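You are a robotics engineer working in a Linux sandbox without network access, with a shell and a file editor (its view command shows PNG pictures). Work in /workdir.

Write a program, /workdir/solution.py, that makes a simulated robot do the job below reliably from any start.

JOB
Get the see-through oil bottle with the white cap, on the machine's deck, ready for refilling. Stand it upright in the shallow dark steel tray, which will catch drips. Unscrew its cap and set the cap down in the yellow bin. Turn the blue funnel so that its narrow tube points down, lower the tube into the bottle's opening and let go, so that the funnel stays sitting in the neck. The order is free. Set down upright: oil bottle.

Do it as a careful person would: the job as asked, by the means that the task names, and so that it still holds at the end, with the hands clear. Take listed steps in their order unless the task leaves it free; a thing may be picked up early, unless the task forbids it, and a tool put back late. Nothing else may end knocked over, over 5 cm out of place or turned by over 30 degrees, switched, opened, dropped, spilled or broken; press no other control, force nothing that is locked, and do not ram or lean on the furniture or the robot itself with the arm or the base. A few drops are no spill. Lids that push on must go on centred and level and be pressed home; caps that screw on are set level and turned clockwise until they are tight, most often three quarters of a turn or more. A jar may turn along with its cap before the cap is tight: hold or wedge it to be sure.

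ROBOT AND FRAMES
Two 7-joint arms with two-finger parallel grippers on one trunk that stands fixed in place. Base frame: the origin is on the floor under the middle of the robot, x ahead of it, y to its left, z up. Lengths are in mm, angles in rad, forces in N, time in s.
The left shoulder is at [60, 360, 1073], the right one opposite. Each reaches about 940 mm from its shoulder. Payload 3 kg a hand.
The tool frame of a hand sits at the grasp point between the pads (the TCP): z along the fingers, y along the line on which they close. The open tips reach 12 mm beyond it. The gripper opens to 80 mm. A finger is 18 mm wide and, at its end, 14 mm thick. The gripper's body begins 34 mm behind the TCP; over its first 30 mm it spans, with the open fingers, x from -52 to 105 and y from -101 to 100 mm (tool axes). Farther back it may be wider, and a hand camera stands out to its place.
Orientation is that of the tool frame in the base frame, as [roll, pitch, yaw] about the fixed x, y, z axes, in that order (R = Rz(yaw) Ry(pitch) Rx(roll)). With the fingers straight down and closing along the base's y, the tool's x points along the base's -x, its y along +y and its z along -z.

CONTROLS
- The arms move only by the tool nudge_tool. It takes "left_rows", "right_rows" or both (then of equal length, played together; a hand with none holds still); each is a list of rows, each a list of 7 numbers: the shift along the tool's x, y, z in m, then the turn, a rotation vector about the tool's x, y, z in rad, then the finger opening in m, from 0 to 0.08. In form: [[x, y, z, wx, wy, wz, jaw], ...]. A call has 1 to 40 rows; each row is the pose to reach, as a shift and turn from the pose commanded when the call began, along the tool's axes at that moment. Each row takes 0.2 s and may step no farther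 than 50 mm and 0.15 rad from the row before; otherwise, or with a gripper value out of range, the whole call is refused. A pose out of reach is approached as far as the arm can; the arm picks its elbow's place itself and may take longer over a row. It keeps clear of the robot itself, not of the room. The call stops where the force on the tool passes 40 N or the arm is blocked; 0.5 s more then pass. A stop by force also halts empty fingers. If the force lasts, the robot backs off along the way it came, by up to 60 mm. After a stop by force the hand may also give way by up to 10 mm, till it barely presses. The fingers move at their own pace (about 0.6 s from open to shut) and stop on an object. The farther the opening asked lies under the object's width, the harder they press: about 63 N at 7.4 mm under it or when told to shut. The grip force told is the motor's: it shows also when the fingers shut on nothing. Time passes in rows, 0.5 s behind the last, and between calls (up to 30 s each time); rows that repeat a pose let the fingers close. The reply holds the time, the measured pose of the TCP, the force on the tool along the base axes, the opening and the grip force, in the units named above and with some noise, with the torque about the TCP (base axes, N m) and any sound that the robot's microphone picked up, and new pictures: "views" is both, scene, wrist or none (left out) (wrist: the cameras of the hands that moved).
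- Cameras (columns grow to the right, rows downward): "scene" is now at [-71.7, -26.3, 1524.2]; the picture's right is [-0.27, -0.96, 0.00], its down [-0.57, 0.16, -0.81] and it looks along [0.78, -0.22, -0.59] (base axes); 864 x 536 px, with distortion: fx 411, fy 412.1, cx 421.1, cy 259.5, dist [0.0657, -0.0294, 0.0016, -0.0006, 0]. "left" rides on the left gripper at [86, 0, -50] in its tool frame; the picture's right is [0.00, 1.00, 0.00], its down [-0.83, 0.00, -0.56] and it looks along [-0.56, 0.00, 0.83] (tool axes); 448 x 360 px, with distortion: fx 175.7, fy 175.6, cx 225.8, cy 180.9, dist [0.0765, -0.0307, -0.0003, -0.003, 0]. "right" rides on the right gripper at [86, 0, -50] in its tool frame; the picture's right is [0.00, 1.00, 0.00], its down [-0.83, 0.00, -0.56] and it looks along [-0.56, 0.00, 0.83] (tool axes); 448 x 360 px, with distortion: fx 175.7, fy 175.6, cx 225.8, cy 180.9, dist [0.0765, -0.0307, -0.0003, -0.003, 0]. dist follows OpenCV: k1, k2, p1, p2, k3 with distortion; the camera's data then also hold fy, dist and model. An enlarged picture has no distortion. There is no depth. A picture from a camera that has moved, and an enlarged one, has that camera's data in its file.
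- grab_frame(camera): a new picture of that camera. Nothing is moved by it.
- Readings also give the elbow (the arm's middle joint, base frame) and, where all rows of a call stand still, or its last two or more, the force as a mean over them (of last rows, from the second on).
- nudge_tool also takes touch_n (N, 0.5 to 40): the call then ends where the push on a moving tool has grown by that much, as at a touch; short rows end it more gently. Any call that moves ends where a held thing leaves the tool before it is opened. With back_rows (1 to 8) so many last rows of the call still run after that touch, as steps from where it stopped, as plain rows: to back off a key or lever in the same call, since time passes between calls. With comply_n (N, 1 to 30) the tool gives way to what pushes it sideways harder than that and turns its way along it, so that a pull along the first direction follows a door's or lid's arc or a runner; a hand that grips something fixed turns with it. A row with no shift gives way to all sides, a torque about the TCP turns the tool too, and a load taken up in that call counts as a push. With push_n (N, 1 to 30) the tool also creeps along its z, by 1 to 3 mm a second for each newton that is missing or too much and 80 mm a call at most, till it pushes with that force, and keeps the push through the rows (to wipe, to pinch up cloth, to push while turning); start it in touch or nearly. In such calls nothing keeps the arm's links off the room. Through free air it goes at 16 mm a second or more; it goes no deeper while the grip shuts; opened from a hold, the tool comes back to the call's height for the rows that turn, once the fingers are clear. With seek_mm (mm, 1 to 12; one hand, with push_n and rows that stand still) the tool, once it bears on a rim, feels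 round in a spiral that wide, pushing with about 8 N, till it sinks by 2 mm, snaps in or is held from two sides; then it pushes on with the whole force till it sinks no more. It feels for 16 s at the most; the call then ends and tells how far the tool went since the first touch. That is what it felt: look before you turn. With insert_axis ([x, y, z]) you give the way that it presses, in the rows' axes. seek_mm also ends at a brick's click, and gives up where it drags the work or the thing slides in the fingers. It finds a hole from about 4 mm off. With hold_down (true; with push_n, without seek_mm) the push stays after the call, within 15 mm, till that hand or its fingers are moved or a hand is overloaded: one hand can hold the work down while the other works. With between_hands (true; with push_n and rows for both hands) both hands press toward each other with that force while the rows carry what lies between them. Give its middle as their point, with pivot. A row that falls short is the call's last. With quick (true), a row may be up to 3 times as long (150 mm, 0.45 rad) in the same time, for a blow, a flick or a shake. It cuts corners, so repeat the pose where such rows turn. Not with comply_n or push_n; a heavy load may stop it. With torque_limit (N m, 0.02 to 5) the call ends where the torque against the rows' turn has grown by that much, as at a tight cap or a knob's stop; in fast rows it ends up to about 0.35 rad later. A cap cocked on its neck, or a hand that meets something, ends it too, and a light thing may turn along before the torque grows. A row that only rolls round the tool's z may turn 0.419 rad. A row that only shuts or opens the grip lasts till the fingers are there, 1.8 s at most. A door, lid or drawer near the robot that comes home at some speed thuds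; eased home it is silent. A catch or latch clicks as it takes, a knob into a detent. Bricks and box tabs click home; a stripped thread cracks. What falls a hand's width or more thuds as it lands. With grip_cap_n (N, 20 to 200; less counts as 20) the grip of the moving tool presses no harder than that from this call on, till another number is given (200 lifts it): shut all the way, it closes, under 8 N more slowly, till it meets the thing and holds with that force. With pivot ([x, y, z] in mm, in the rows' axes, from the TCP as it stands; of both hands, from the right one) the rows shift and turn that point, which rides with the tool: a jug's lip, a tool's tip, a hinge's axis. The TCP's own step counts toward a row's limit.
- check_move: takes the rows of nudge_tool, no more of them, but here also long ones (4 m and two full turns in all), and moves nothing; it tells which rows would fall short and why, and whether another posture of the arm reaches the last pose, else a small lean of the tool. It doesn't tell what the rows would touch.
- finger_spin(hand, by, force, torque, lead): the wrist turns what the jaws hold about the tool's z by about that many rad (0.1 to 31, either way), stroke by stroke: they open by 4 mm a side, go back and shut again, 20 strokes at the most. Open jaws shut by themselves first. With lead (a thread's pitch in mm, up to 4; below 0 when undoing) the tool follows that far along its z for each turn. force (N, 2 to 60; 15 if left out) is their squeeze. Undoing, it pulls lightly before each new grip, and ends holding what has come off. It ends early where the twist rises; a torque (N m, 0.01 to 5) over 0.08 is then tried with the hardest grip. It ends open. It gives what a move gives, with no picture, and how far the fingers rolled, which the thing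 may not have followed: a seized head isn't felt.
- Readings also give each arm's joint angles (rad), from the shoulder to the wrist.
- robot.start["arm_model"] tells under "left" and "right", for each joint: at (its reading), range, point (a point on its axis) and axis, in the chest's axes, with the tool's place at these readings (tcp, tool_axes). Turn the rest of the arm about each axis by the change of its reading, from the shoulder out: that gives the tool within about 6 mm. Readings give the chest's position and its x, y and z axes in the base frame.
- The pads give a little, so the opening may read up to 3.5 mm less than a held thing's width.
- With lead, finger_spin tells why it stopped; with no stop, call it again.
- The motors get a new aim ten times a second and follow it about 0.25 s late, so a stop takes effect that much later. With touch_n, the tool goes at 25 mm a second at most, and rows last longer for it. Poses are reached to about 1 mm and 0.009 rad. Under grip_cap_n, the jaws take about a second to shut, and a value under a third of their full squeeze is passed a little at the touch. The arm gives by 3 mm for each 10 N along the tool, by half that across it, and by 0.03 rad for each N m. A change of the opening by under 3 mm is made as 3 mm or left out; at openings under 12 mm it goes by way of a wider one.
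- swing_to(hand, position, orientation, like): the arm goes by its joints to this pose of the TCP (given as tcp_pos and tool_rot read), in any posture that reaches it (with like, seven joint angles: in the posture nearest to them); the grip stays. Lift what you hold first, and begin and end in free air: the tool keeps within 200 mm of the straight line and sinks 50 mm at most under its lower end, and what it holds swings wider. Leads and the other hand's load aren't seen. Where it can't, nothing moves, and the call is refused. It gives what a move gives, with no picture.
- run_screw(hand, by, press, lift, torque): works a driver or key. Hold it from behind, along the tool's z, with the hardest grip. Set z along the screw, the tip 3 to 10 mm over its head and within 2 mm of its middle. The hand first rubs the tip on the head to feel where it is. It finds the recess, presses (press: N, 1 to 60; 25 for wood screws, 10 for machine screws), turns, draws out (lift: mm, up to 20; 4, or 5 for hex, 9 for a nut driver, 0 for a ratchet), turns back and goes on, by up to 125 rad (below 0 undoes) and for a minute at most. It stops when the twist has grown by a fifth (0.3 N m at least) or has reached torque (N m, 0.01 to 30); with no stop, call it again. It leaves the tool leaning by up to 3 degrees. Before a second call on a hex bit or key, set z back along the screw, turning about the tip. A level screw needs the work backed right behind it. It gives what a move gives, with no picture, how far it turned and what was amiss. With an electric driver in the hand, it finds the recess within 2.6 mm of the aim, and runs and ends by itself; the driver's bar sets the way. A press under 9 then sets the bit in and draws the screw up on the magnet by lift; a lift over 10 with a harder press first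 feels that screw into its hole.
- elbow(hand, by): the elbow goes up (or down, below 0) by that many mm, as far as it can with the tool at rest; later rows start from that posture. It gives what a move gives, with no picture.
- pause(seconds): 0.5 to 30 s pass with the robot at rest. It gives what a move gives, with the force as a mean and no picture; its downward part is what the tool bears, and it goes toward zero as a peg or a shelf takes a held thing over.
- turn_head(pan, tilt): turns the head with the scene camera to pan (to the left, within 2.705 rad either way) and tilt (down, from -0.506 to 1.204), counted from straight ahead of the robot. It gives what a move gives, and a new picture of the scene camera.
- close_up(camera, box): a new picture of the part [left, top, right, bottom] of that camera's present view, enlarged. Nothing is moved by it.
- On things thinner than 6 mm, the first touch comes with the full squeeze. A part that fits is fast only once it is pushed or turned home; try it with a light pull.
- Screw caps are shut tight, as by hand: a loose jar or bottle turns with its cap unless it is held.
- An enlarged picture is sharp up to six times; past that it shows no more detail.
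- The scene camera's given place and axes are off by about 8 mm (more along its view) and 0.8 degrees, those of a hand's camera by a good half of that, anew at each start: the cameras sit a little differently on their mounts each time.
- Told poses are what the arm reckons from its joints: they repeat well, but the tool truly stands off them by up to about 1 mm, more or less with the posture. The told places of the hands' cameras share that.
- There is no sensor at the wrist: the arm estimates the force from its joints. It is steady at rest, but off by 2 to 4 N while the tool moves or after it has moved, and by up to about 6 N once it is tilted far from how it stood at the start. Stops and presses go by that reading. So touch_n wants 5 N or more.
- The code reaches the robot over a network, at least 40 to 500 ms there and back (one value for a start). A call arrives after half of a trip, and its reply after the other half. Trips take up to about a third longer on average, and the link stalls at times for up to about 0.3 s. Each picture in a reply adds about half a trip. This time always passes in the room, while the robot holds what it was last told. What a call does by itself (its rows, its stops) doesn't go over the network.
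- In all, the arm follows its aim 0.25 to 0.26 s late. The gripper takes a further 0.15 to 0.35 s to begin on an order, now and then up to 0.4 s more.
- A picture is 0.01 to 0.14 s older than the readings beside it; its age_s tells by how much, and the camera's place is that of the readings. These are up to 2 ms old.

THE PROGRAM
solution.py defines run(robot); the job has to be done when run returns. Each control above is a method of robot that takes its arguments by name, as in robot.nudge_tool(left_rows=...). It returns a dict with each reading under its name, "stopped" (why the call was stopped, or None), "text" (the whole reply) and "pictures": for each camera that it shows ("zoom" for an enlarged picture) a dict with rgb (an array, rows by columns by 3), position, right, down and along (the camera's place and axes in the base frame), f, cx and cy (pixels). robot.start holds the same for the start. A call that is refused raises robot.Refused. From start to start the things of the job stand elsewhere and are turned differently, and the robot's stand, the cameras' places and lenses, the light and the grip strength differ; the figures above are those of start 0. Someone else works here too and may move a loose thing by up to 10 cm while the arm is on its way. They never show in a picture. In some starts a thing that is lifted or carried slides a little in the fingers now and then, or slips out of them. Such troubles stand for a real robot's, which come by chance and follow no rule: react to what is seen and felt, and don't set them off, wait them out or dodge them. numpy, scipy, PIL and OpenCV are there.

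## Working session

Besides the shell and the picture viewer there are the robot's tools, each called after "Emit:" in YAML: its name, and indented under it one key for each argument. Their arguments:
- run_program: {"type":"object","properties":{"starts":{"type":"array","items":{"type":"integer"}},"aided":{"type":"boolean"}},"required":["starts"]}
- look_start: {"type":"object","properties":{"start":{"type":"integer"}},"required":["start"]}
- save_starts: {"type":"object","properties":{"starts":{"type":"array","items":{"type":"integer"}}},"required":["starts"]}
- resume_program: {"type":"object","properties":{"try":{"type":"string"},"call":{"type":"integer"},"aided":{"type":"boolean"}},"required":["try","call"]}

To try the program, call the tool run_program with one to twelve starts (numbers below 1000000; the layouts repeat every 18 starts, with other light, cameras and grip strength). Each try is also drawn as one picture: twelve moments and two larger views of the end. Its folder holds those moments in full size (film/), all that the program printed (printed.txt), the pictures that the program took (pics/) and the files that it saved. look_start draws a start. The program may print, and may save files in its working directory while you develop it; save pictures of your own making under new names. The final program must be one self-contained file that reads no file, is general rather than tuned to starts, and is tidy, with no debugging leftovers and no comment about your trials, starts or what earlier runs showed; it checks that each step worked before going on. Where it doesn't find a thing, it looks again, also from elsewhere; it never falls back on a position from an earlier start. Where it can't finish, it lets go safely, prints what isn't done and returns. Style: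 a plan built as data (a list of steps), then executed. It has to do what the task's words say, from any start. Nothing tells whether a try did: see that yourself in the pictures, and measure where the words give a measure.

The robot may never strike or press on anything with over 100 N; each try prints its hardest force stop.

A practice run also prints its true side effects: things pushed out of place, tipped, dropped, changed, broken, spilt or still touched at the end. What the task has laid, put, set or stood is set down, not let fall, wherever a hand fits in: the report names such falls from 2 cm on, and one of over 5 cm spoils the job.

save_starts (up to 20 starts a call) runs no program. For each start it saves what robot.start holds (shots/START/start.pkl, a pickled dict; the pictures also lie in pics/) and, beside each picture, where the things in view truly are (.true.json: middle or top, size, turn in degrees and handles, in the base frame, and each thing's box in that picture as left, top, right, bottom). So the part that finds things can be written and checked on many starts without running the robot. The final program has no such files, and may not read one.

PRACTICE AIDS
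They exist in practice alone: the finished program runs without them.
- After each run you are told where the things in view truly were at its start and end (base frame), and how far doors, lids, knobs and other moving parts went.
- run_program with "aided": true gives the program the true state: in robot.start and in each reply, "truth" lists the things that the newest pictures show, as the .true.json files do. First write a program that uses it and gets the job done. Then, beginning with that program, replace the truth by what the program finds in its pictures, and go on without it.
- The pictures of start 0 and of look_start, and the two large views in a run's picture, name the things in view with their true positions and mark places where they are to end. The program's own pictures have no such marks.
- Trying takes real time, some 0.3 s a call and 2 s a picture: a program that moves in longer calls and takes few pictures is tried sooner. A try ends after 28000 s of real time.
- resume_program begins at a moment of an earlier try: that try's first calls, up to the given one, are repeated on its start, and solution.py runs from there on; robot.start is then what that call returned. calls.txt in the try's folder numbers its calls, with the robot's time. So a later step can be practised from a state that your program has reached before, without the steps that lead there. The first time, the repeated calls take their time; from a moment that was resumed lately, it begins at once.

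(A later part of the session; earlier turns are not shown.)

```bash
cd /workdir && cat src/e_job.py
```

```text
# ---------------------------------------------------------------- grasps
# Each generator yields grasps, the handiest first, with the poses that the hand must reach from there.

def handiest(arm, grasps, count):
    handy = Pose([0, 0, 0], pointing(arm.heading_to(grasps[0].p), 45))
    return sorted(grasps, key=lambda grasp: handy.angle(grasp) + max(0.0, grasp.z[2]))[:count]


def across(thing, height, spin, pitch, roll=180):
    """A grasp across the axis of a round thing."""
    return thing @ Pose([0, 0, height], pointing(spin, pitch, roll)).backed(2)


def axis_grasps(arm, thing, height):
    pitches, rolls, count = ((45, 30, 15), [180], 30) if upright(thing) else ((45, 30, 15, 0, -15), (180, 0), 120)
    return handiest(arm, [across(thing, height, *angle) for angle in product(range(0, 360, 15), pitches, rolls)], count)


def top_grasps(arm, bottle):
    for grasp in axis_grasps(arm, bottle, TOP_GRIP):
        yield grasp, [arm.lifted(grasp, 1130), standing_tool(arm, grasp.inverse() @ bottle).raised(70).backed(-15)]


def body_grasps(arm, bottle):
    for heading in (-70, -60, -80, -50, -90):
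        yield Pose(bottle([0, 0, 92]), pointing(heading, 3, 0)).backed(8), []


def toppled_grasps(arm, bottle):
    grasps = [across(bottle, 98, spin, *tilt).backed(6)
              for spin, tilt in product(range(0, 360, 10), ((0, 0), (15, 0), (15, 180)))]
    for grasp in sorted(grasps, key=lambda pose: pose.z[2])[:21]:
        yield grasp, [arm.lifted(grasp, 1050)]


def cap_grasps(arm, cap):
    """Grasps that are square to the cap and on its middle first, then those that may fit beside a wall."""
    middle = cap.raised(max(9 if upright(cap) else 3, DECK + 17 - cap.p[2])).p
    for off, square in product((0, 6, -6), (True, False)):
        headings = [heading_of(cap.z) + heading for heading in range(0, 360, 10) if square == (heading % 90 == 0)]
        grasps = [Pose(middle + off * yawed(heading)[:, 0], pointing(heading, pitch, roll))
                  for heading, pitch, roll in product(headings, (90, 75, 65, 50, 40), (180, 0))]
        for grasp in handiest(arm, grasps, 250):
            yield grasp, [arm.lifted(grasp, 1000)]


def tube_grasps(arm, funnel):
    for grasp in axis_grasps(arm, funnel, 100 if upright(funnel) else 90):
        yield grasp, [arm.lifted(grasp, 1100)]


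def rim_grasps(arm, funnel):
    """Grasps with the fingers astride the cone's wall, away from the tab."""
    grasps = []
    for around, flip in product(range(45, 316, 15), (-1, 1)):
        out = funnel.R @ yawed(around)[:, 0]
        inward = funnel.z * math.cos(CONE) - out * math.sin(CONE)
        grasps.append(Pose(funnel.p + 56 * out + 12 * inward, axes(inward, flip * np.cross(funnel.z, out))))
    for grasp in sorted(grasps, key=lambda pose: pose.z @ [-0.3, 0.8, 0.5])[:20]:
        seated = seated_tool(grasp.inverse() @ funnel, arm.things["bottle"])
        yield grasp, [seated.raised(90), seated]


def work_spot(arm):
    """Where in the tray an arm can best work on the bottle: near the middle, within reach, clear of the funnel."""
    tray, funnel = arm.things["tray"], arm.things.get("funnel")
    spots = tray(list(product(np.linspace(-45, 45, 7), np.linspace(-95, 95, 13), [BOX_FLOOR])))
    stretch = np.interp(np.linalg.norm((spots - arm.chain.shoulder)[:, :2], axis=1), (840, 890, 1200), (0, 250, 5000))
    crowding = 2 * np.maximum(0, 90 - gaps("funnel", funnel, spots)) if funnel else 0
    return spots[(np.linalg.norm(spots - tray.p, axis=1) + stretch + crowding).argmin()]


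def standing_tool(arm, inhand, aside=0):
    """The tool's pose with the bottle that it holds standing in the tray."""
    spot = work_spot(arm)
    return Pose(spot, yawed(arm.heading_to(spot) + aside - heading_of(inhand.R[2]))) @ inhand.inverse()


def seated_tool(inhand, bottle):
    """The left tool's pose with the funnel that it holds sitting in the bottle's neck."""
    funnel = in_neck(bottle)
    return Pose(funnel.p, yawed(-45 - heading_of(funnel.R @ inhand.R[2])) @ funnel.R) @ inhand.inverse()


def standoff(grasp):
    return grasp.backed(75).raised(20 * max(0.0, -grasp.z[2]))


# A way to take a thing: the grasps, the opening on the way in, the widths that show a good hold,
# and whether the camera is to confirm that the thing is between the fingers before they shut.
Grip = namedtuple("Grip", "thing grasps jaw widths last_look", defaults=[True])
BOTTLE_BY_TOP = Grip("bottle", top_grasps, 56, (24, 37))
BOTTLE_BY_BODY = Grip("bottle", body_grasps, 80, (64, 76))
TOPPLED_BOTTLE = Grip("bottle", toppled_grasps, 80, (64, 76))
LOOSE_CAP = Grip("cap", cap_grasps, 46, (10, 38), last_look=False)
FUNNEL_BY_TUBE = Grip("funnel", tube_grasps, 44, (10, 21))
FUNNEL_BY_RIM = Grip("funnel", rim_grasps, 36, (EMPTY_WIDTH, 8))


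# ---------------------------------------------------------------- the job

# Where the hands go to look over the deck: the side, the tool's place, its heading and its pitch.
VIEWS = [("right", (690, -400, 1250), 0, 86), ("right", (690, -130, 1250), 0, 86),
         ("left", (690, 170, 1250), 0, 86), ("right", (800, -480, 1180), -20, 90),
         ("right", (790, -230, 1180), 20, 90), ("left", (790, 60, 1200), -20, 90),
         ("right", (620, -330, 1180), 0, 70), ("left", (620, 300, 1180), -30, 70)]

# Strokes that turn the cap, for near and far bottles: the pitch, and the first and last heading from straight ahead.
STROKES = [(45, -18, 36), (45, -21, 27), (38, -15, 21), (30, -9, 15), (20, -6, 18)]


class Job:
    """The steps of the job and the checks that go with them."""

    def __init__(self, robot):
        self.link = Link(robot)
        self.things = {}
        self.left, self.right = (Arm(self.link, side, self.things) for side in ("left", "right"))
        self.left.other, self.right.other = self.right, self.left
        self.arms = self.right, self.left
        self.sight = Sight(self.link, self.things)
        self.uncalibrated = list(self.arms)
        self.tight = self.capped = True
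        self.in_vain = []       # tool poses that were tried without success

    def holder(self, name):
        return next((arm for arm in self.arms if arm.load == name), None)

    def rests(self, name):
        return self.sight.knows(name) and not self.holder(name)

    def inside(self, name, box, margin):
        return (self.rests(name) and box in self.things
                and outside_box(box, self.things[box].inverse()(self.things[name].p)) < -margin)

    def untried(self, pose):
        return all(pose.distance(other) > 20 or pose.angle(other) > 0.2 for other in self.in_vain)

    def park(self, arm):
        """Take a hand out of the way; a load stays over the deck."""
        rest = Pose([560, -400 * arm.chain.inward, 1250], pointing(0, 80))
        if arm.load:
            arm.try_go(Pose([self.things["machine"].p[0] - 250, rest.p[1], 1230], arm.pose.R))
        elif not arm.try_go(rest):
            arm.unwind(rest)

    # ------------------------------------------------------------ looking

    def view(self, *arms):
        return [self.sight.picture(arm) for arm in arms]

    def survey(self, *names):
        """Find those of the things that are not known, from more and more places."""
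        missing, pictures = [name for name in names if not self.sight.knows(name)], []
        for count, (side, place, heading, pitch) in enumerate(VIEWS, 1):
            arm = getattr(self, side)
            if missing and arm.load in (None, "cap") and arm.try_go(Pose(place, pointing(heading, pitch))):
                pictures += self.view(arm)
                if "machine" in missing and self.sight.find(pictures[-1:], "machine"):
                    missing.remove("machine")
                if count >= 3 and "machine" not in missing:
                    missing = [name for name in missing if not self.sight.find(pictures[-3:], name)]
        if missing:
            raise Trouble("cannot find the " + " or the ".join(missing))

    def look(self, arm, name):
        """Bring a thing's pose up to date with a hand's camera; tell how far it was off."""
        before, holder = self.things[name], self.holder(name)
        if holder:
            seen = self.sight.track(self.view(*{arm, holder}), name, holder.pose)
            holder.hold(name)
        else:
            seen = self.sight.check(self.view(arm), name)
        if not seen:
            raise Trouble(f"the {name} is not to be seen")
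        after = self.things[name]
        return before.distance(after) + 150 * abs(np.cross(before.x, after.x)[2]) * (name in BOXES)

    def watch(self, arm, point, views):
        """Aim a hand's camera at a point, from the first distance, slope, heading and roll that it can."""
        for distance, slope, heading, roll in views:
            camera = Pose(point, pointing(heading, slope, roll) @ yawed(90)).backed(distance)
            path = arm.route(camera @ arm.mount.inverse())
            if path:
                arm.play(path)
                return True
        return False

    def calibrate(self):
        """Hold the fingers in front of the plain housing, to learn how the cameras sit."""
        self.park(self.left)
        self.survey("machine")
        places = {self.right: [(0, 0), (100, 0), (200, -15)], self.left: [(300, -30), (270, -25), (330, -35)]}
        for arm in list(self.uncalibrated):
            for aside, heading in places[arm]:
                R, camera = pointing(heading, 45), self.things["machine"]([-320, aside, 310])
                tool = Pose(np.minimum(camera, [670, np.inf, np.inf]) - R @ arm.mount.p, R)
                if arm.try_go(tool) and self.sight.calibrate(arm):
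                    self.uncalibrated.remove(arm)
                    break
            self.park(arm)
        self.sight.doubted.add("machine")

    def calibrated(self):
        return not self.uncalibrated

    # ------------------------------------------------------------ taking and leaving

    def choose(self, arm, grip):
        """The first grasp that the hand can get to and go on from, roomy ones before tight ones."""
        @cache
        def room(grasp):
            way_in = through([standoff(grasp), grasp.backed(40), grasp], 15)
            return arm.clearance(way_in, jaw=grip.jaw, ignore=[grip.thing])

        options = [(grasp, onward) for grasp, onward in grip.grasps(arm, self.things[grip.thing])
                   if self.untried(grasp) and arm.chain.spans(grasp.p, grasp.R)]
        for (least, slack), (grasp, onward) in product(((8, 0.3), (1, 0.1)), options):
            if room(grasp) > least and arm.route(standoff(grasp), [grasp, *onward], gap=least + 5, slack=slack):
                return grasp, onward
        return None

    def reach(self, arm, grip):
        """Bring the open fingers round a thing, looking on the way in case it has been moved."""
        def as_seen(grasp):
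            self.look(arm, grip.thing)
            grasps = [pose for pose, _ in grip.grasps(arm, self.things[grip.thing])]
            return min(grasps, key=lambda pose: grasp.distance(pose) + 200 * grasp.angle(pose))

        arm.jaw = grip.jaw
        for _ in range(4):
            choice = self.choose(arm, grip)
            if not choice:
                raise Trouble(f"the {arm.side} hand has no room to grip the {grip.thing}")
            planned, onward = choice
            self.in_vain.append(planned)
            arm.go(standoff(planned), [planned, *onward])
            grasp = as_seen(planned)
            if grasp.distance(planned) < 15 and grasp.angle(planned) < 0.2:
                arm.move(grasp.backed(40), step=12, touch=12)
                arm.feel(grasp, step=5, touch=9)
                if not grip.last_look or arm.pose.distance(as_seen(grasp)) < 6:
                    return
                arm.move(grasp.backed(40), standoff(grasp), step=10)
        raise Trouble(f"the {arm.side} hand cannot get to the {grip.thing}")

    def take(self, arm, grip):
        self.reach(arm, grip)
        if not grip.widths[0] < arm.grip(0) < grip.widths[1]:
            raise Trouble(f"the {arm.side} hand has missed the {grip.thing}")
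        self.in_vain.pop()

    def lift(self, arm, grip):
        self.take(arm, grip)
        arm.hold(grip.thing)
        arm.lift()

    def bring_near(self, grip):
        """Take a thing with either hand and set it down where the right hand gets at it."""
        arm = self.right if self.choose(self.right, grip) else self.left
        self.park(arm.other)
        self.lift(arm, grip)
        self.put_down(arm)
        self.park(arm)

    def pick_up(self, grip):
        """Get a thing into the right hand."""
        if self.right.load != grip.thing:
            if not self.choose(self.right, grip):
                self.bring_near(grip)
            self.lift(self.right, grip)

    def put_down(self, arm):
        """Set a hand's load down on a free part of the deck, in a way in which it can rest."""
        name, outline, opening = arm.load, arm.inhand(skin(arm.load)), np.clip(arm.width + 14, 48, 80)
        others = [(other, pose) for other, pose in self.things.items() if other not in ("machine", name)]
        spots = np.array(list(product(self.things["machine"].p[0] - [250, 190], range(-450, 51, 50), [DECK])))
        room = np.min([gaps(other, pose, spots).clip(max=120) for other, pose in others], axis=0)
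        taken = sum(outside_box(box, pose.inverse()(spots)) < 0 for box, pose in others if box in BOXES)
        turns = list(product((0, -30, 30, -60, 60), (45, 30, 60, 75, 90, 15, 0), (180, 0, 135, 225, 90, 270)))
        for spot in spots[np.argsort(0.1 * abs(spots[:, 1] + 100) - room + 200 * taken)[:5]]:
            for aside, pitch, roll in turns:
                R = pointing(arm.heading_to(spot) + aside, pitch, roll)
                tilt = math.degrees(math.acos(np.clip(R[2] @ arm.inhand.z, -1, 1)))
                points = outline @ R.T
                goal = Pose(spot - [*points.mean(0)[:2], points[:, 2].min()], R)
                if (any(low <= tilt <= high for low, high in RESTING_TILTS[name])
                        and arm.clearance([goal.raised(3)], jaw=opening) > 2 and arm.try_go(goal.raised(50), [goal])):
                    arm.set_down(goal, 12)
                    arm.release(opening)
                    arm.withdraw()
                    self.sight.doubted.add(name)
                    return self.survey(name)
        raise Trouble(f"there is no place to put the {name} down")

    # ------------------------------------------------------------ the bottle

    def go_over_tray(self):
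        """Take the bottle over the tray; tell how far the hand had to turn aside for that."""
        arm = self.right
        for aside in (0, -25, 25, -50, 50):
            goal = standing_tool(arm, arm.inhand, aside)
            if arm.try_go(goal.raised(55), [goal], step=25):
                return aside
        raise Trouble("the right hand cannot bring the bottle over the tray")

    def stand_bottle(self):
        arm = self.right
        self.park(self.left)
        if not arm.load and not upright(self.things["bottle"]):
            self.bring_near(TOPPLED_BOTTLE)
        self.pick_up(BOTTLE_BY_TOP)
        for _ in range(4):
            aside = self.go_over_tray()
            self.look(arm, "bottle")
            if self.look(self.left, "tray") < 12 and self.things["bottle"].z[2] > 0.995:
                break
        goal = standing_tool(arm, arm.inhand, aside)
        arm.move(goal.raised(55), step=15)
        arm.set_down(goal, 8)
        arm.release(46)
        self.look(arm, "bottle")
        arm.move(arm.pose.backed(40), step=10)

    def bottle_stands(self):
        """Whether it stands in the tray and, while the cap is tight, where both hands can work on it."""
        return (self.inside("bottle", "tray", 30) and upright(self.things["bottle"])
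                and not (self.tight and np.linalg.norm(self.things["bottle"].p - work_spot(self.right)) > 45))

    def cap_stroke(self):
        """Poses that swing the right hand anticlockwise round the cap, as far as it can."""
        arm, bottle = self.right, Pose(self.things["bottle"].p)
        for pitch, first, last in STROKES:
            headings = arm.heading_to(bottle.p) + np.arange(first, last + 1, 6)
            stroke = [across(bottle, TOP_GRIP, heading, pitch) for heading in headings]
            if (arm.clearance(stroke, jaw=46, ignore=["bottle"]) > -4
                    and arm.chain.follow(arm.joints, through([arm.pose, *stroke, stroke[-1].raised(28)]))):
                return stroke
        raise Trouble("the right hand has no room to turn the cap")

    def cap_comes_off(self, tool):
        """Pull at the cap a little. If it lifts, draw it off the neck, which must take no force."""
        def gap():
            return self.right.pose.p[2] - self.left.pose.p[2]

        arm, before = self.right, gap()
        arm.play([tool.raised(7)] * 3, firm=True)
        if gap() - before < 4.5:
            arm.play([tool], firm=True)
            return False
        if arm.move(tool.raised(28), step=3, touch=9, firm=True) or gap() - before < 23:
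            arm.move(tool, step=5)
            raise Trouble("the bottle comes up with the cap")
        return True

    def turn_cap(self, stroke):
        """Turn the cap stroke by stroke till it comes off. Tell whether the hand has it, or finds the neck bare."""
        arm = self.right
        for _ in range(120 // (len(stroke) - 1)):
            width = arm.grip(0)
            if not self.tight and 22 < width <= 29:
                arm.grip(46)
                return False
            if not 29 < width < 37:
                raise Trouble("the right hand has missed the cap")
            self.tight = False
            arm.play(stroke[1:] + stroke[-1:], firm=True)
            if self.cap_comes_off(stroke[-1]):
                return True
            arm.grip(46)
            arm.move(*stroke[::-1])
        raise Trouble("the cap does not come off")

    def unscrew_cap(self):
        """The left hand holds the bottle while the right one takes the cap off."""
        left, right = self.left, self.right
        bottle = Pose(self.things["bottle"].p)
        handy = across(bottle, TOP_GRIP, right.heading_to(bottle.p), 45)
        if right.pose.distance(handy) > 50 or right.pose.angle(handy) > 0.5:
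            self.reach(right, BOTTLE_BY_TOP)
            right.move(right.pose.backed(40), step=10)
        self.take(left, BOTTLE_BY_BODY)
        self.look(right, "bottle")
        stroke = self.cap_stroke()
        right.jaw = 46
        right.move(stroke[0].backed(40), stroke[0], step=10)
        if self.turn_cap(stroke):
            self.things["cap"] = right.pose @ stroke[-1].inverse() @ self.things["bottle"].raised(CAP_HEIGHT + 2)
            right.hold("cap")
        self.capped = False
        self.sight.looks["bottle"] = OPEN_BOTTLE
        right.move(right.lifted(right.pose, 1130))
        left.grip(80)
        left.move(standoff(left.pose), step=10)
        self.look(left, "bottle")
        self.park(left)

    def cap_off(self):
        return not self.capped

    # ------------------------------------------------------------ the cap

    def bin_poses(self):
        """Tool poses in the bin's frame that bring the cap near its floor, the lowest first."""
        arm, box = self.right, self.things["bin"]
        points = np.vstack([hand_points(40), hand_points(50)[len(GRIPPER_BODY):], arm.inhand(rings(CAP))])
        places = np.array(list(product(range(-72, 73, 6), range(-54, 55, 6), [0])), np.float32)
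        face = self.things["machine"].p[0] + HOUSING_X
        ahead, found = arm.heading_to(box.p), []
        for aside, lean, dip in product(range(-105, 106, 15), range(-20, 51, 10), range(-30, 31, 10)):
            R = pointing(ahead + aside, 90 - lean) @ turn([math.radians(dip), 0, 0])
            near = places[arm.chain.spans(box(places + [0, 0, 130]), R)
                          & (box(places)[:, 0] + (points @ R[0]).max() < face - 10)]
            if len(near):
                R = box.R.T @ R
                local = (points @ R.T).astype(np.float32)
                local = local[local[:, 2] < 90]
                over_wall = abs(outside_box("bin", near[:, None] + local) + 3) < 8
                heights = (np.where(over_wall, BOXES["bin"][2] + 3, BOX_FLOOR + 3) - local[:, 2]).max(1)
                best = (heights + 0.01 * np.linalg.norm(near, axis=1)).argmin()
                pose = Pose(near[best] + heights[best] * UP, R)
                found.append((pose(arm.inhand.p)[2] + 0.02 * abs(aside), pose))
        return [pose for _, pose in sorted(found, key=lambda entry: entry[0])]

    def go_over_bin(self):
        """Take the cap over the bin; give the poses, in the bin's frame, just above it and down in it."""
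        arm, box = self.right, self.things["bin"]
        for low in self.bin_poses()[:80]:
            high = low.raised(115 - low(hand_points(40))[:, 2].min())
            way_in = [box @ high, box @ low]
            entry = arm.lifted(way_in[0], way_in[0].p[2] + 30)
            if (self.untried(way_in[1]) and arm.clearance(way_in, ignore=["bin"]) > 6
                    and arm.route(entry, way_in, slack=0.1)):
                self.in_vain.append(way_in[1])
                arm.go(entry, way_in)
                return high, low
        raise Trouble("the right hand cannot reach into the bin")

    def look_in_bin(self):
        """Tell whether the cap is to be seen from above the bin."""
        rolls = (180, 150, 210, 120, 240, 90, 270, 60, 300)
        for distance in (140, 200):
            views = product([distance], (90, 80, 70), (0, -45, 45), rolls)
            if self.watch(self.right, self.things["bin"].raised(100).p, views):
                pictures = self.view(self.right)
                if self.sight.check(pictures, "bin") and self.sight.find_in(pictures, "cap", "bin"):
                    return True
        return False

    def bin_cap(self):
        arm = self.right
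        if not self.sight.knows("cap") and self.look_in_bin():
            return
        self.survey("cap")
        self.pick_up(LOOSE_CAP)
        arm.carry_level(self.things["bin"].p, 1070)
        for _ in range(4):
            high, low = self.go_over_bin()
            box = self.things["bin"]
            if self.look(arm, "bin") < 8 and abs(heading_of(box.R.T @ self.things["bin"].x)) < 90:
                break
        else:
            raise Trouble("the bin is not where it seemed to be")
        entry, high, low = arm.pose, self.things["bin"] @ high, self.things["bin"] @ low
        arm.move(high)
        arm.set_down(low, 15, beyond=0)
        arm.release(arm.width + 14)
        arm.move(high, entry, step=15)
        self.sight.doubted.add("cap")
        self.look_in_bin()

    def cap_in_bin(self):
        return self.inside("cap", "bin", 10)

    # ------------------------------------------------------------ the funnel

    def offers(self):
        """Poses of the right hand that turn the funnel's mouth up, where the left can take it from above."""
        x = min(self.things["machine"].p[0] - 200, 780)
        handy, inhand = Pose([0, 0, 0], pointing(60, 15, 0)), self.right.inhand
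        for mouth, heading in (((x, -120, 1150), -120), ((x - 50, -150, 1200), -135),
                               ((x - 50, -60, 1230), -120), ((x, -200, 1130), -105)):
            tools = [Pose(mouth, pointing(heading, 30, spin)) @ inhand.inverse() for spin in range(0, 360, 15)]
            for tool in sorted(tools, key=handy.angle)[:14]:
                grasp, _ = next(rim_grasps(self.left, tool @ inhand))
                if grasp.z[2] < -0.3 and self.left.chain.spans(standoff(grasp).p, grasp.R):
                    yield tool

    def offer_funnel(self):
        """Hold the funnel out to the left hand, in a way in which that can take it."""
        offers = (pose for pose in self.offers() if self.untried(pose) and self.right.route(pose, gap=6, slack=0.05))
        for offer in islice(offers, 5):
            self.in_vain.append(offer)
            self.right.go(offer)
            self.look(self.right, "funnel")
            if self.choose(self.left, FUNNEL_BY_RIM):
                return
        raise Trouble("the right hand cannot pass the funnel to the left")

    def turn_funnel(self):
        """Take the funnel by its tube, turn it over and pass it to the left hand."""
        left, right = self.left, self.right
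        if not right.load and not upright(self.things["funnel"]) and self.choose(left, FUNNEL_BY_RIM):
            return self.lift(left, FUNNEL_BY_RIM)
        self.pick_up(FUNNEL_BY_TUBE)
        self.offer_funnel()
        self.take(left, FUNNEL_BY_RIM)
        self.in_vain.clear()
        left.hold("funnel")
        right.release(44)
        right.move(right.pose.backed(70))

    def funnel_turned(self):
        return self.left.load == "funnel" or self.funnel_sits()

    def seat_funnel(self):
        """Line the tube up with the neck under both cameras, lower it by feel and let go."""
        left, right = self.left, self.right
        self.look(left, "funnel")
        seated = seated_tool(left.inhand, self.things["bottle"])
        if left.clearance([seated.raised(90)]) < 15:
            self.park(right)
        left.go(seated.raised(90), [seated])
        neck = self.things["bottle"].raised(NECK_HEIGHT).p
        self.watch(right, neck, product((260, 330), (30, 40), (60, 75, 45, 30), (0, 180)))
        for _ in range(5):
            pictures = self.view(left, right)
            if not (self.sight.check(pictures, "bottle") and self.sight.track(pictures, "funnel", left.pose)):
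                raise Trouble("the bottle and the funnel are not both to be seen")
            left.hold("funnel")
            seated = seated_tool(left.inhand, self.things["bottle"])
            if left.pose.distance(seated.raised(75)) < 2.5 and left.pose.angle(seated) < 0.03:
                break
            left.move(seated.raised(75), step=15)
        left.set_down(seated, 10)
        pads = left.pose
        left.release(60)
        left.move(pads.backed(70), step=10)
        if not self.sight.track(self.view(left, right), "funnel", pads):
            self.sight.doubted.add("funnel")

    def funnel_sits(self):
        if not (self.rests("funnel") and "bottle" in self.things):
            return False
        funnel, neck = self.things["funnel"], self.things["bottle"].raised(NECK_HEIGHT)
        return funnel.z[2] < -0.9 and np.linalg.norm(funnel([0, 0, FUNNEL_SEAT]) - neck.p) < 12

    # ------------------------------------------------------------ hands off

    def free_hands(self, keep=()):
        for arm in self.arms:
            if arm.load and arm.load not in keep:
                self.put_down(arm)

    def step_back(self):
        """Draw the hands back. Those that carry nothing open first."""
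        for arm in self.arms:
            if not arm.load:
                arm.release(min(80, max(44, arm.width + 14)))
                if arm.clearance([arm.pose]) < 25:
                    arm.withdraw()
        for arm in self.arms:
            self.park(arm)

    def hands_clear(self):
        return all(not arm.load and arm.clearance([arm.pose]) > 100 for arm in self.arms)


# ---------------------------------------------------------------- the plan

# A step's aim, what to do, the check that it is done, the things to be known, those that may be in hand,
# and the checks that have to hold before.
Step = namedtuple("Step", "aim do done needs holds after", defaults=((), (), ()))
PLAN = [
    Step("calibrate the hand cameras", Job.calibrate, Job.calibrated),
    Step("stand the bottle in the tray", Job.stand_bottle, Job.bottle_stands,
         ("machine", "tray", "bin", "bottle", "funnel"), ("bottle",)),
    Step("unscrew the cap", Job.unscrew_cap, Job.cap_off, ("bottle",), (), (Job.bottle_stands,)),
    Step("set the cap down in the bin", Job.bin_cap, Job.cap_in_bin, ("bin",), ("cap",), (Job.cap_off,)),
    Step("turn the funnel over", Job.turn_funnel, Job.funnel_turned,
         ("bottle", "funnel"), ("funnel",), (Job.bottle_stands, Job.cap_off)),
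    Step("seat the funnel in the neck", Job.seat_funnel, Job.funnel_sits,
         ("bottle",), ("funnel",), (Job.bottle_stands, Job.funnel_turned)),
    Step("clear the hands", Job.step_back, Job.hands_clear),
]
ATTEMPTS = 8
IN_A_ROW = 4    # after so many attempts a step lets the others go first, which may make room for it


def attempt(job, step, count):
    """Try a step once. After trouble, draw back. Every other time, also empty the hands and look afresh."""
    try:
        note("== " + step.aim)
        job.survey(*step.needs)
        if not step.done(job):
            job.free_hands(keep=step.holds)
            step.do(job)
    except Trouble as trouble:
        print(f"While trying to {step.aim}: {trouble}.")
        note("TROUBLE", trouble)
        with suppress(Trouble):
            job.step_back()
            if count % 2 == 0:
                job.sight.doubted.update(name for name in step.needs + step.holds if job.rests(name))
                job.free_hands()


def run(robot):
    """Work on the first step that is due and not done, till none is left or its attempts are used up."""
    job, attempts = Job(robot), Counter()
    while True:
        due = [step for step in PLAN if attempts[step] < ATTEMPTS and not step.done(job)
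               and all(check(job) for check in step.after)]
        if not due:
            break
        step = min(due, key=lambda step: attempts[step] // IN_A_ROW)
        attempts[step] += 1
        attempt(job, step, attempts[step])
    undone = [step.aim for step in PLAN if not step.done(job)]
    print("Not done: " + "; ".join(undone) + "." if undone else "Done.")
```

Emit:
run_program:
  starts: [500,501,502,503,504,505,506,507,508,509,510,511]
  aided: false

```text
start 500: the program ran to its end; ended at 306 s after 134 calls; force stops 0; side effects: none; picture: runs/055_start500/film.png
truly, at the start (base frame, mm): lube oil bottle middle [810.0, -251.0, 959.0], turned 126.0 degrees; purge tray middle [890.0, 100.0, 880.0], turned 0.0 degrees; yellow regrind bin middle [919.0, -591.0, 910.0], turned -45.0 degrees; funnel middle [860.0, -120.0, 922.0], turned -90.0 degrees; oil bottle top [810.0, -251.0, 864.0], turned 126.0 degrees; lube oil bottle cap middle [810.0, -251.0, 1053.0], turned 126.0 degrees
truly, at the end (base frame, mm): lube oil bottle middle [851.0, 42.0, 963.0], turned 138.0 degrees; purge tray middle [890.0, 100.0, 880.0], turned 0.0 degrees; yellow regrind bin middle [919.0, -591.0, 910.0], turned -45.0 degrees; funnel middle [851.0, 52.0, 1070.0], turned 90.0 degrees; oil bottle top [851.0, 42.0, 868.0], turned 138.0 degrees
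Done.

start 501: the program ran to its end; ended at 297 s after 137 calls; force stops 0; side effects: none; picture: runs/055_start501/film.png
truly, at the start (base frame, mm): lube oil bottle middle [888.0, -201.0, 959.0], turned -73.0 degrees; purge tray middle [840.0, 150.0, 880.0], turned 0.0 degrees; yellow regrind bin middle [916.0, -460.0, 910.0], turned 8.0 degrees; funnel middle [746.0, -148.0, 922.0], turned 89.0 degrees; oil bottle top [888.0, -201.0, 864.0], turned -73.0 degrees; lube oil bottle cap middle [888.0, -201.0, 1053.0], turned -73.0 degrees
truly, at the end (base frame, mm): lube oil bottle middle [795.0, 56.0, 963.0], turned -56.0 degrees; purge tray middle [840.0, 150.0, 880.0], turned 0.0 degrees; yellow regrind bin middle [916.0, -460.0, 910.0], turned 8.0 degrees; funnel middle [802.0, 49.0, 1070.0], turned -46.0 degrees; oil bottle top [795.0, 56.0, 868.0], turned -56.0 degrees
truly, parts that move: injection unit slides from 0 (shut) to 240 (open) mm: 0 at the start, 0 to 0 on the way, 0 at the end
Done.

start 502: the program ran to its end; ended at 297 s after 133 calls; force stops 0; side effects: none; picture: runs/055_start502/film.png
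truly, at the start (base frame, mm): lube oil bottle middle [925.0, -218.0, 959.0], turned 97.0 degrees; purge tray middle [808.0, 179.0, 880.0], turned -86.0 degrees; yellow regrind bin middle [837.0, -448.0, 910.0], turned 54.0 degrees; funnel middle [778.0, -155.0, 922.0], turned 89.0 degrees; oil bottle top [925.0, -218.0, 864.0], turned 97.0 degrees; lube oil bottle cap middle [925.0, -218.0, 1053.0], turned 97.0 degrees
truly, at the end (base frame, mm): lube oil bottle middle [730.0, 139.0, 963.0], turned 136.0 degrees; purge tray middle [808.0, 179.0, 880.0], turned -86.0 degrees; yellow regrind bin middle [837.0, -448.0, 910.0], turned 54.0 degrees; funnel middle [737.0, 132.0, 1069.0], turned -44.0 degrees; oil bottle top [730.0, 139.0, 868.0], turned 136.0 degrees; work gloves middle [768.0, 498.0, 873.0], turned -85.0 degrees
truly, parts that move: injection unit slides from 0 (shut) to 240 (open) mm: 0 at the start, 0 to 0 on the way, 0 at the end
Done.

start 503: the program ran to its end; ended at 305 s after 139 calls; force stops 0; side effects: none; picture: runs/055_start503/film.png
truly, at the start (base frame, mm): lube oil bottle middle [929.0, -105.0, 959.0], turned 11.0 degrees; purge tray middle [840.0, 100.0, 880.0], turned 0.0 degrees; yellow regrind bin middle [803.0, -560.0, 910.0], turned -86.0 degrees; funnel middle [810.0, -120.0, 922.0], turned -90.0 degrees; oil bottle top [929.0, -105.0, 864.0], turned 11.0 degrees
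truly, at the end (base frame, mm): lube oil bottle middle [797.0, 50.0, 963.0], turned 31.0 degrees; purge tray middle [840.0, 100.0, 880.0], turned 0.0 degrees; yellow regrind bin middle [803.0, -560.0, 910.0], turned -86.0 degrees; funnel middle [797.0, 60.0, 1070.0], turned 91.0 degrees; oil bottle top [797.0, 50.0, 868.0], turned 31.0 degrees
truly, parts that move: injection unit slides from 0 (shut) to 240 (open) mm: 0 at the start, 0 to 0 on the way, 0 at the end
Done.

start 504: the program ran to its end; ended at 293 s after 143 calls; force stops 0; side effects: none; picture: runs/055_start504/film.png
truly, at the start (base frame, mm): lube oil bottle middle [868.0, -199.0, 959.0], turned -148.0 degrees; purge tray middle [890.0, 150.0, 880.0], turned 0.0 degrees; yellow regrind bin middle [863.0, -490.0, 910.0], turned -123.0 degrees; funnel middle [860.0, -70.0, 922.0], turned -90.0 degrees; oil bottle top [868.0, -199.0, 864.0], turned -148.0 degrees; lube oil bottle cap middle [868.0, -199.0, 1053.0], turned -148.0 degrees
truly, at the end (base frame, mm): lube oil bottle middle [845.0, 50.0, 963.0], turned -137.0 degrees; purge tray middle [890.0, 150.0, 880.0], turned 0.0 degrees; yellow regrind bin middle [863.0, -490.0, 910.0], turned -123.0 degrees; funnel middle [835.0, 50.0, 1070.0], turned 176.0 degrees; oil bottle top [845.0, 50.0, 868.0], turned -137.0 degrees
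truly, parts that move: injection unit slides from 0 (shut) to 240 (open) mm: 0 at the start, 0 to 0 on the way, 0 at the end
Done.

start 505: the program ran to its end; ended at 289 s after 133 calls; force stops 0; side effects: none; picture: runs/055_start505/film.png
truly, at the start (base frame, mm): lube oil bottle middle [880.0, -216.0, 959.0], turned -148.0 degrees; purge tray middle [749.0, 78.0, 880.0], turned -91.0 degrees; yellow regrind bin middle [842.0, -487.0, 910.0], turned -147.0 degrees; funnel middle [678.0, -183.0, 922.0], turned -100.0 degrees; oil bottle top [880.0, -216.0, 864.0], turned -148.0 degrees; lube oil bottle cap middle [880.0, -216.0, 1053.0], turned -148.0 degrees
truly, at the end (base frame, mm): lube oil bottle middle [746.0, 77.0, 963.0], turned -130.0 degrees; purge tray middle [749.0, 78.0, 880.0], turned -91.0 degrees; yellow regrind bin middle [842.0, -487.0, 910.0], turned -148.0 degrees; funnel middle [746.0, 87.0, 1070.0], turned 90.0 degrees; oil bottle top [746.0, 77.0, 868.0], turned -130.0 degrees; work gloves middle [768.0, 398.0, 873.0], turned -85.0 degrees
truly, parts that move: injection unit slides from 0 (shut) to 240 (open) mm: 0 at the start, 0 to 0 on the way, 0 at the end
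Done.

start 506: the program ran to its end; ended at 339 s after 148 calls; force stops 0; side effects: none; picture: runs/055_start506/film.png
truly, at the start (base frame, mm): lube oil bottle middle [939.0, -290.0, 959.0], turned -178.0 degrees; purge tray middle [822.0, 140.0, 880.0], turned 83.0 degrees; yellow regrind bin middle [835.0, -487.0, 910.0], turned -174.0 degrees; funnel middle [762.0, -88.0, 922.0], turned -30.0 degrees; oil bottle top [939.0, -290.0, 864.0], turned -178.0 degrees; lube oil bottle cap middle [939.0, -290.0, 1053.0], turned -178.0 degrees
truly, at the end (base frame, mm): lube oil bottle middle [747.0, 116.0, 963.0], turned -147.0 degrees; purge tray middle [822.0, 140.0, 880.0], turned 83.0 degrees; yellow regrind bin middle [835.0, -487.0, 910.0], turned -174.0 degrees; funnel middle [750.0, 126.0, 1070.0], turned 75.0 degrees; oil bottle top [747.0, 116.0, 868.0], turned -147.0 degrees
truly, parts that move: injection unit slides from 0 (shut) to 240 (open) mm: 0 at the start, 0 to 0 on the way, 0 at the end
Done.

start 507: the program ran to its end; ended at 338 s after 133 calls; force stops 0; side effects: none; picture: runs/055_start507/film.png
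truly, at the start (base frame, mm): lube oil bottle middle [889.0, -321.0, 959.0], turned -75.0 degrees; purge tray middle [838.0, 87.0, 880.0], turned -85.0 degrees; yellow regrind bin middle [727.0, -504.0, 910.0], turned -37.0 degrees; funnel middle [760.0, -120.0, 922.0], turned -90.0 degrees; oil bottle top [889.0, -321.0, 864.0], turned -75.0 degrees; lube oil bottle cap middle [889.0, -321.0, 1053.0], turned -75.0 degrees
truly, at the end (base frame, mm): lube oil bottle middle [791.0, 52.0, 963.0], turned -47.0 degrees; purge tray middle [838.0, 87.0, 880.0], turned -85.0 degrees; yellow regrind bin middle [727.0, -504.0, 910.0], turned -36.0 degrees; funnel middle [791.0, 62.0, 1070.0], turned 90.0 degrees; oil bottle top [791.0, 52.0, 868.0], turned -47.0 degrees; work gloves middle [768.0, 398.0, 873.0], turned -85.0 degrees; lube oil bottle cap middle [758.0, -528.0, 872.0], turned 49.0 degrees
truly, parts that move: injection unit slides from 0 (shut) to 240 (open) mm: 0 at the start, 0 to 0 on the way, 0 at the end
Done.

start 508: the program ran to its end; ended at 287 s after 138 calls; force stops 0; side effects: none; picture: runs/055_start508/film.png
truly, at the start (base frame, mm): lube oil bottle middle [749.0, -203.0, 959.0], turned -124.0 degrees; purge tray middle [792.0, 147.0, 880.0], turned 85.0 degrees; yellow regrind bin middle [878.0, -424.0, 910.0], turned -161.0 degrees; funnel middle [810.0, -70.0, 922.0], turned -90.0 degrees; oil bottle top [749.0, -203.0, 864.0], turned -124.0 degrees; lube oil bottle cap middle [749.0, -203.0, 1053.0], turned -124.0 degrees
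truly, at the end (base frame, mm): lube oil bottle middle [737.0, 135.0, 963.0], turned -101.0 degrees; purge tray middle [792.0, 147.0, 880.0], turned 85.0 degrees; yellow regrind bin middle [878.0, -424.0, 910.0], turned -161.0 degrees; funnel middle [727.0, 134.0, 1070.0], turned -175.0 degrees; oil bottle top [737.0, 135.0, 868.0], turned -101.0 degrees
Done.

start 509: the program ran to its end; ended at 307 s after 139 calls; force stops 0; side effects: none; picture: runs/055_start509/film.png
truly, at the start (base frame, mm): lube oil bottle middle [793.0, -277.0, 959.0], turned -95.0 degrees; purge tray middle [840.0, 150.0, 880.0], turned 0.0 degrees; yellow regrind bin middle [804.0, -458.0, 910.0], turned 116.0 degrees; funnel middle [945.0, -158.0, 922.0], turned -136.0 degrees; oil bottle top [793.0, -277.0, 864.0], turned -95.0 degrees; lube oil bottle cap middle [793.0, -277.0, 1053.0], turned -95.0 degrees
truly, at the end (base frame, mm): lube oil bottle middle [798.0, 54.0, 963.0], turned -64.0 degrees; purge tray middle [840.0, 150.0, 880.0], turned 0.0 degrees; yellow regrind bin middle [804.0, -458.0, 910.0], turned 115.0 degrees; funnel middle [788.0, 53.0, 1070.0], turned -176.0 degrees; oil bottle top [798.0, 54.0, 868.0], turned -64.0 degrees
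truly, parts that move: injection unit slides from 0 (shut) to 240 (open) mm: 0 at the start, 0 to 0 on the way, 0 at the end
Done.

start 510: the program ran to its end; ended at 278 s after 134 calls; force stops 0; side effects: none; picture: runs/055_start510/film.png
truly, at the start (base frame, mm): lube oil bottle middle [767.0, -259.0, 959.0], turned 117.0 degrees; purge tray middle [836.0, 69.0, 880.0], turned -117.0 degrees; yellow regrind bin middle [893.0, -429.0, 910.0], turned -83.0 degrees; funnel middle [933.0, -173.0, 922.0], turned 4.0 degrees; oil bottle top [767.0, -259.0, 864.0], turned 117.0 degrees; lube oil bottle cap middle [767.0, -259.0, 1053.0], turned 117.0 degrees
truly, at the end (base frame, mm): lube oil bottle middle [791.0, 39.0, 963.0], turned 130.0 degrees; purge tray middle [836.0, 69.0, 880.0], turned -117.0 degrees; yellow regrind bin middle [893.0, -429.0, 910.0], turned -83.0 degrees; funnel middle [799.0, 45.0, 1070.0], turned 37.0 degrees; oil bottle top [791.0, 39.0, 868.0], turned 130.0 degrees
truly, parts that move: injection unit slides from 0 (shut) to 240 (open) mm: 0 at the start, 0 to 0 on the way, 0 at the end
Done.

start 511: the program ran to its end; ended at 321 s after 134 calls; force stops 0; side effects: none; picture: runs/055_start511/film.png
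truly, at the start (base frame, mm): lube oil bottle middle [675.0, -261.0, 959.0], turned -45.0 degrees; purge tray middle [772.0, 174.0, 880.0], turned -95.0 degrees; yellow regrind bin middle [832.0, -497.0, 910.0], turned 50.0 degrees; funnel middle [900.0, -158.0, 922.0], turned 94.0 degrees; oil bottle top [675.0, -261.0, 864.0], turned -45.0 degrees; lube oil bottle cap middle [675.0, -261.0, 1053.0], turned -45.0 degrees
truly, at the end (base frame, mm): lube oil bottle middle [734.0, 135.0, 963.0], turned -24.0 degrees; purge tray middle [772.0, 174.0, 880.0], turned -95.0 degrees; yellow regrind bin middle [832.0, -497.0, 910.0], turned 50.0 degrees; funnel middle [741.0, 127.0, 1070.0], turned -47.0 degrees; oil bottle top [734.0, 135.0, 868.0], turned -24.0 degrees; work gloves middle [768.0, 448.0, 873.0], turned -85.0 degrees
truly, parts that move: injection unit slides from 0 (shut) to 240 (open) mm: 0 at the start, 0 to 0 on the way, 0 at the end
Done.
```

```bash
cd /workdir && cat dev/ends.py && python3 dev/ends.py 'runs/055*' && ls runs/055_start500 runs/055_start500/film && cat runs/055_start5*/printed.txt | sort | uniq -c
```

```text
"""end view of the scene, and the last picture from just above the bin, for each try"""
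import sys,glob,json
from PIL import Image,ImageDraw
rs=sorted(glob.glob(sys.argv[1])); W=Image.new('RGB',(3*660,((len(rs)+2)//3)*300))
for k,r in enumerate(rs):
    s=Image.open(sorted(glob.glob(r+'/film/*.png'))[-1]).convert('RGB')
    w,h=s.size; a=s.crop((int(.24*w),int(.2*h),int(.66*w),int(.76*h))).resize((360,300))
    x,y=660*(k%3),300*(k//3); W.paste(a,(x,y))
    js=[j for j in sorted(glob.glob(r+'/pics/*_right.json')) if (lambda d:d['along'][2]<-0.93 and d['position'][2]<1175 and d['position'][1]<-240)(json.load(open(j)))]
    if js: W.paste(Image.open(js[-1][:-4]+'png').convert('RGB').crop((74,30,374,330)),(x+360,y))
    ImageDraw.Draw(W).text((x+4,y+4),r[-8:],fill=(255,80,80),font_size=22)
W.save('/tmp/a.png')
runs/055_start500:
calls.txt
film
film.png
pics
printed.txt
solution.py

runs/055_start500/film:
00_0s.png
01_21s.png
02_44s.png
03_82s.png
04_103s.png
05_122s.png
06_145s.png
07_174s.png
08_204s.png
09_229s.png
10_268s.png
11_306s.png
     12 Done.
```

View /tmp/a.png

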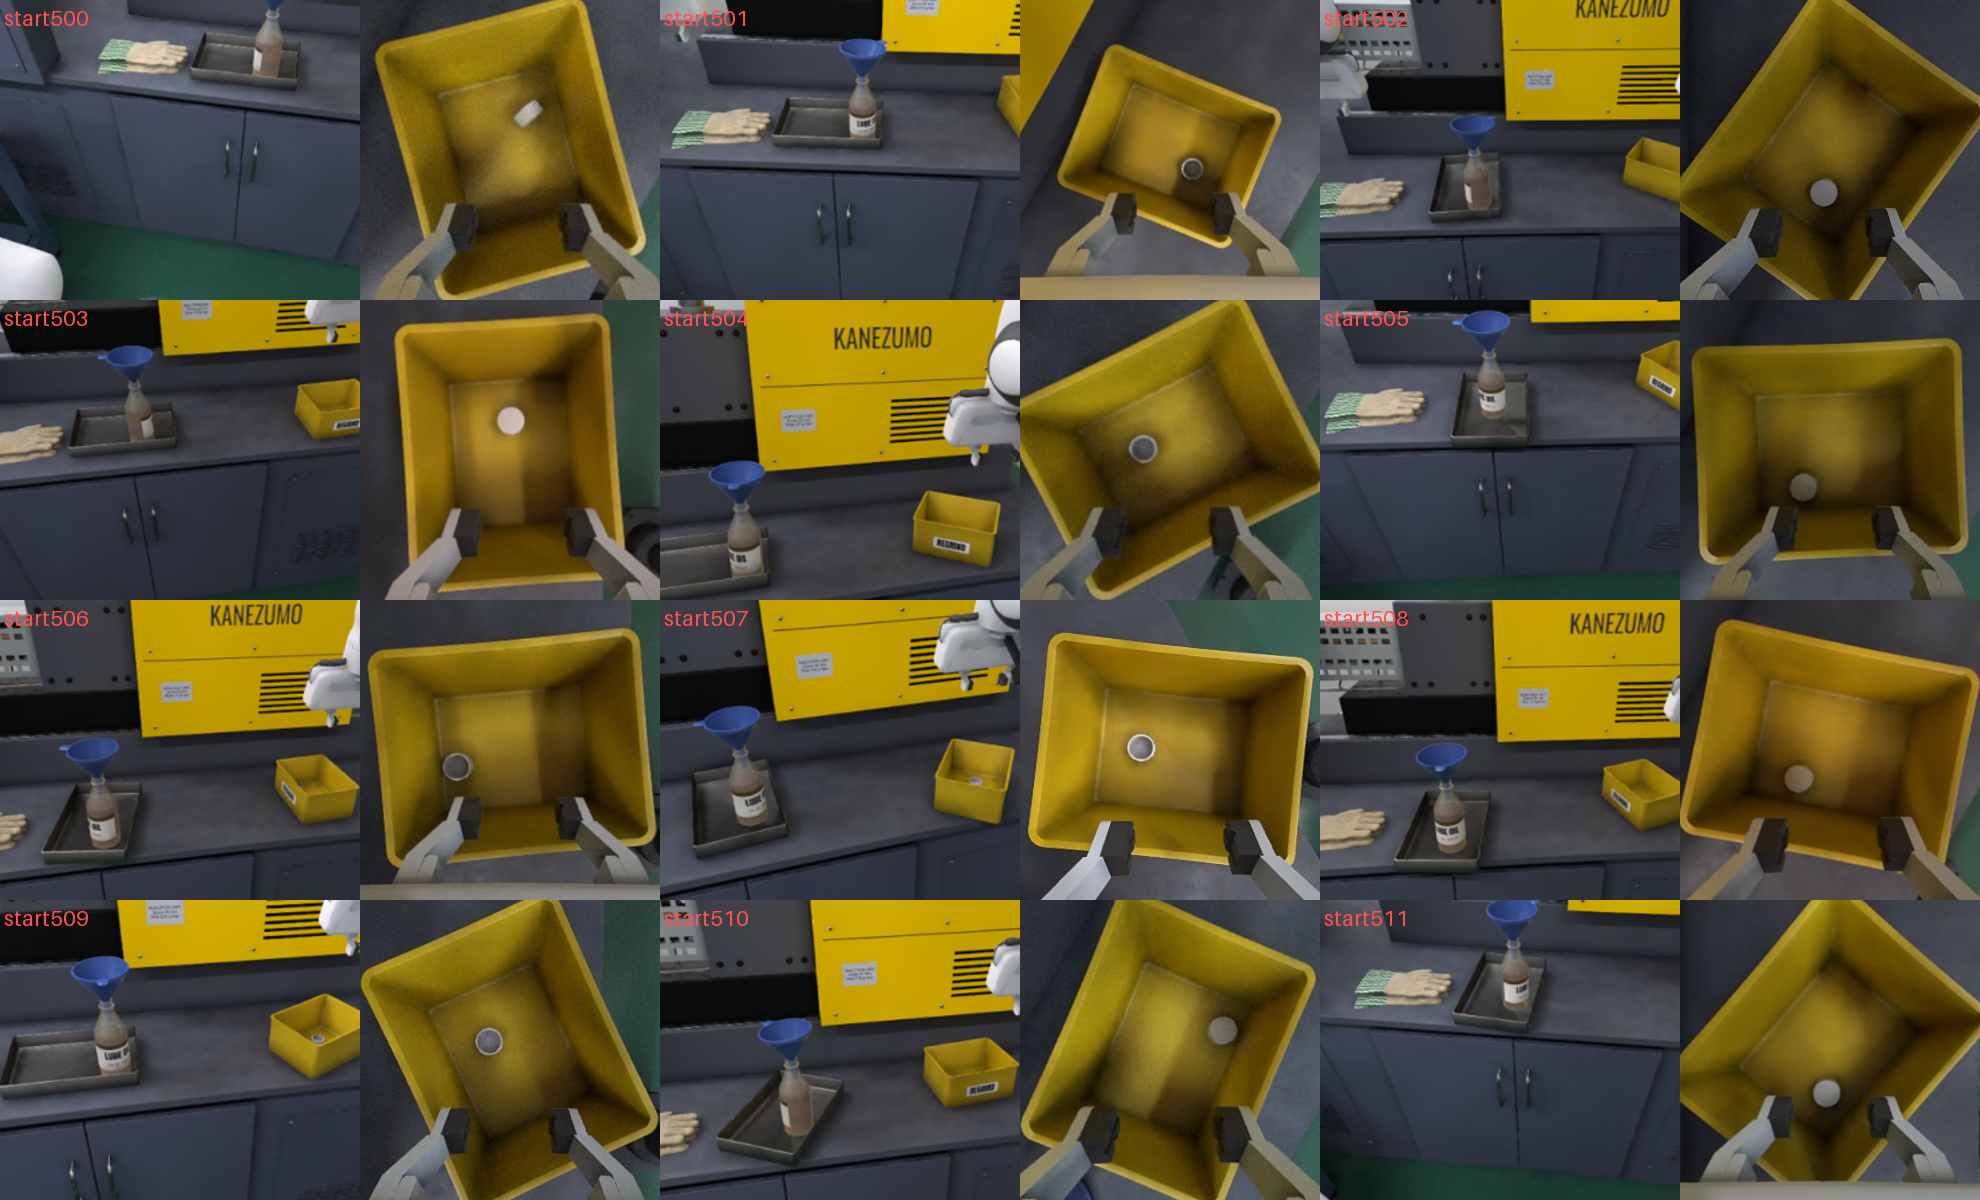

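```bash
cd /workdir && sed -n 1,200p runs/055_start500/calls.txt | cut -c1-220 | sed -n 70,105p; sed -n 1,140p src/b_geo.py | grep -n -E "BOXES|BOX_FLOOR|CAP|DECK|GRIPPER" ; grep -n -E "^BOXES|^BOX_FLOOR|^CAP|^DECK|^GRIPPER" -A2 solution.py
```

```text
70 169.6 s nudge_tool
71 171.5 s nudge_tool
72 174.3 s nudge_tool
73 176.4 s nudge_tool
74 179.2 s nudge_tool
75 180.6 s nudge_tool
76 182.7 s nudge_tool
77 183.9 s nudge_tool
78 185.8 s nudge_tool
79 188.2 s nudge_tool
80 188.4 s grab_frame
81 194.0 s nudge_tool
82 198.5 s nudge_tool
83 202.6 s nudge_tool
84 202.8 s grab_frame
85 204.3 s nudge_tool
86 208.2 s nudge_tool
87 210.2 s nudge_tool
88 212.6 s nudge_tool
89 217.1 s nudge_tool
90 217.3 s grab_frame
91 223.8 s nudge_tool
92 224.1 s grab_frame
93 226.9 s nudge_tool
94 229.5 s nudge_tool
95 229.7 s grab_frame
96 232.0 s nudge_tool
97 233.2 s nudge_tool
98 235.9 s nudge_tool
99 241.5 s nudge_tool
100 241.7 s grab_frame
101 248.3 s nudge_tool
102 248.6 s grab_frame
103 249.0 s grab_frame
104 251.9 s nudge_tool
105 254.2 s nudge_tool
108:GRIPPER_BODY = np.vstack([
122:    return np.vstack([GRIPPER_BODY, finger, finger * [1, -1, 1]])
136:    length, width, _ = BOXES[name]
23:DECK = 860.0
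24-HOUSING_WIDTH, HOUSING_LOW, HOUSING_HIGH = 682.0, 169.0, 642.0
25-HOUSING_X, RISER_X, DECK_EDGE_X = -13.0, 37.0, -333.0
--
30:CAP = np.array([(17, -8), (17, 8)], float)
31-OUTLINES = {"bottle": BOTTLE, "funnel": FUNNEL, "cap": CAP}
32-RESTING_TILTS = {"bottle": [(0, 8)], "funnel": [(0, 12), (100, 126)], "cap": [(0, 180)]}
33:BOXES = {"tray": (200.0, 300.0, 40.0), "bin": (200.0, 160.0, 100.0)}
34:BOX_FLOOR = 4.0
35:CAP_HEIGHT = 193.0      # of the cap's middle over the bottle's foot
36-TOP_GRIP = 198.0        # where the fingers take the cap on the bottle
37-NECK_HEIGHT = 198.0
--
154:GRIPPER_BODY = np.vstack([
155-    block((-20, 20), (-90, 90), (-100, -34)),
156-    block((-16, 16), (-101, 101), (-104, -35)),
```

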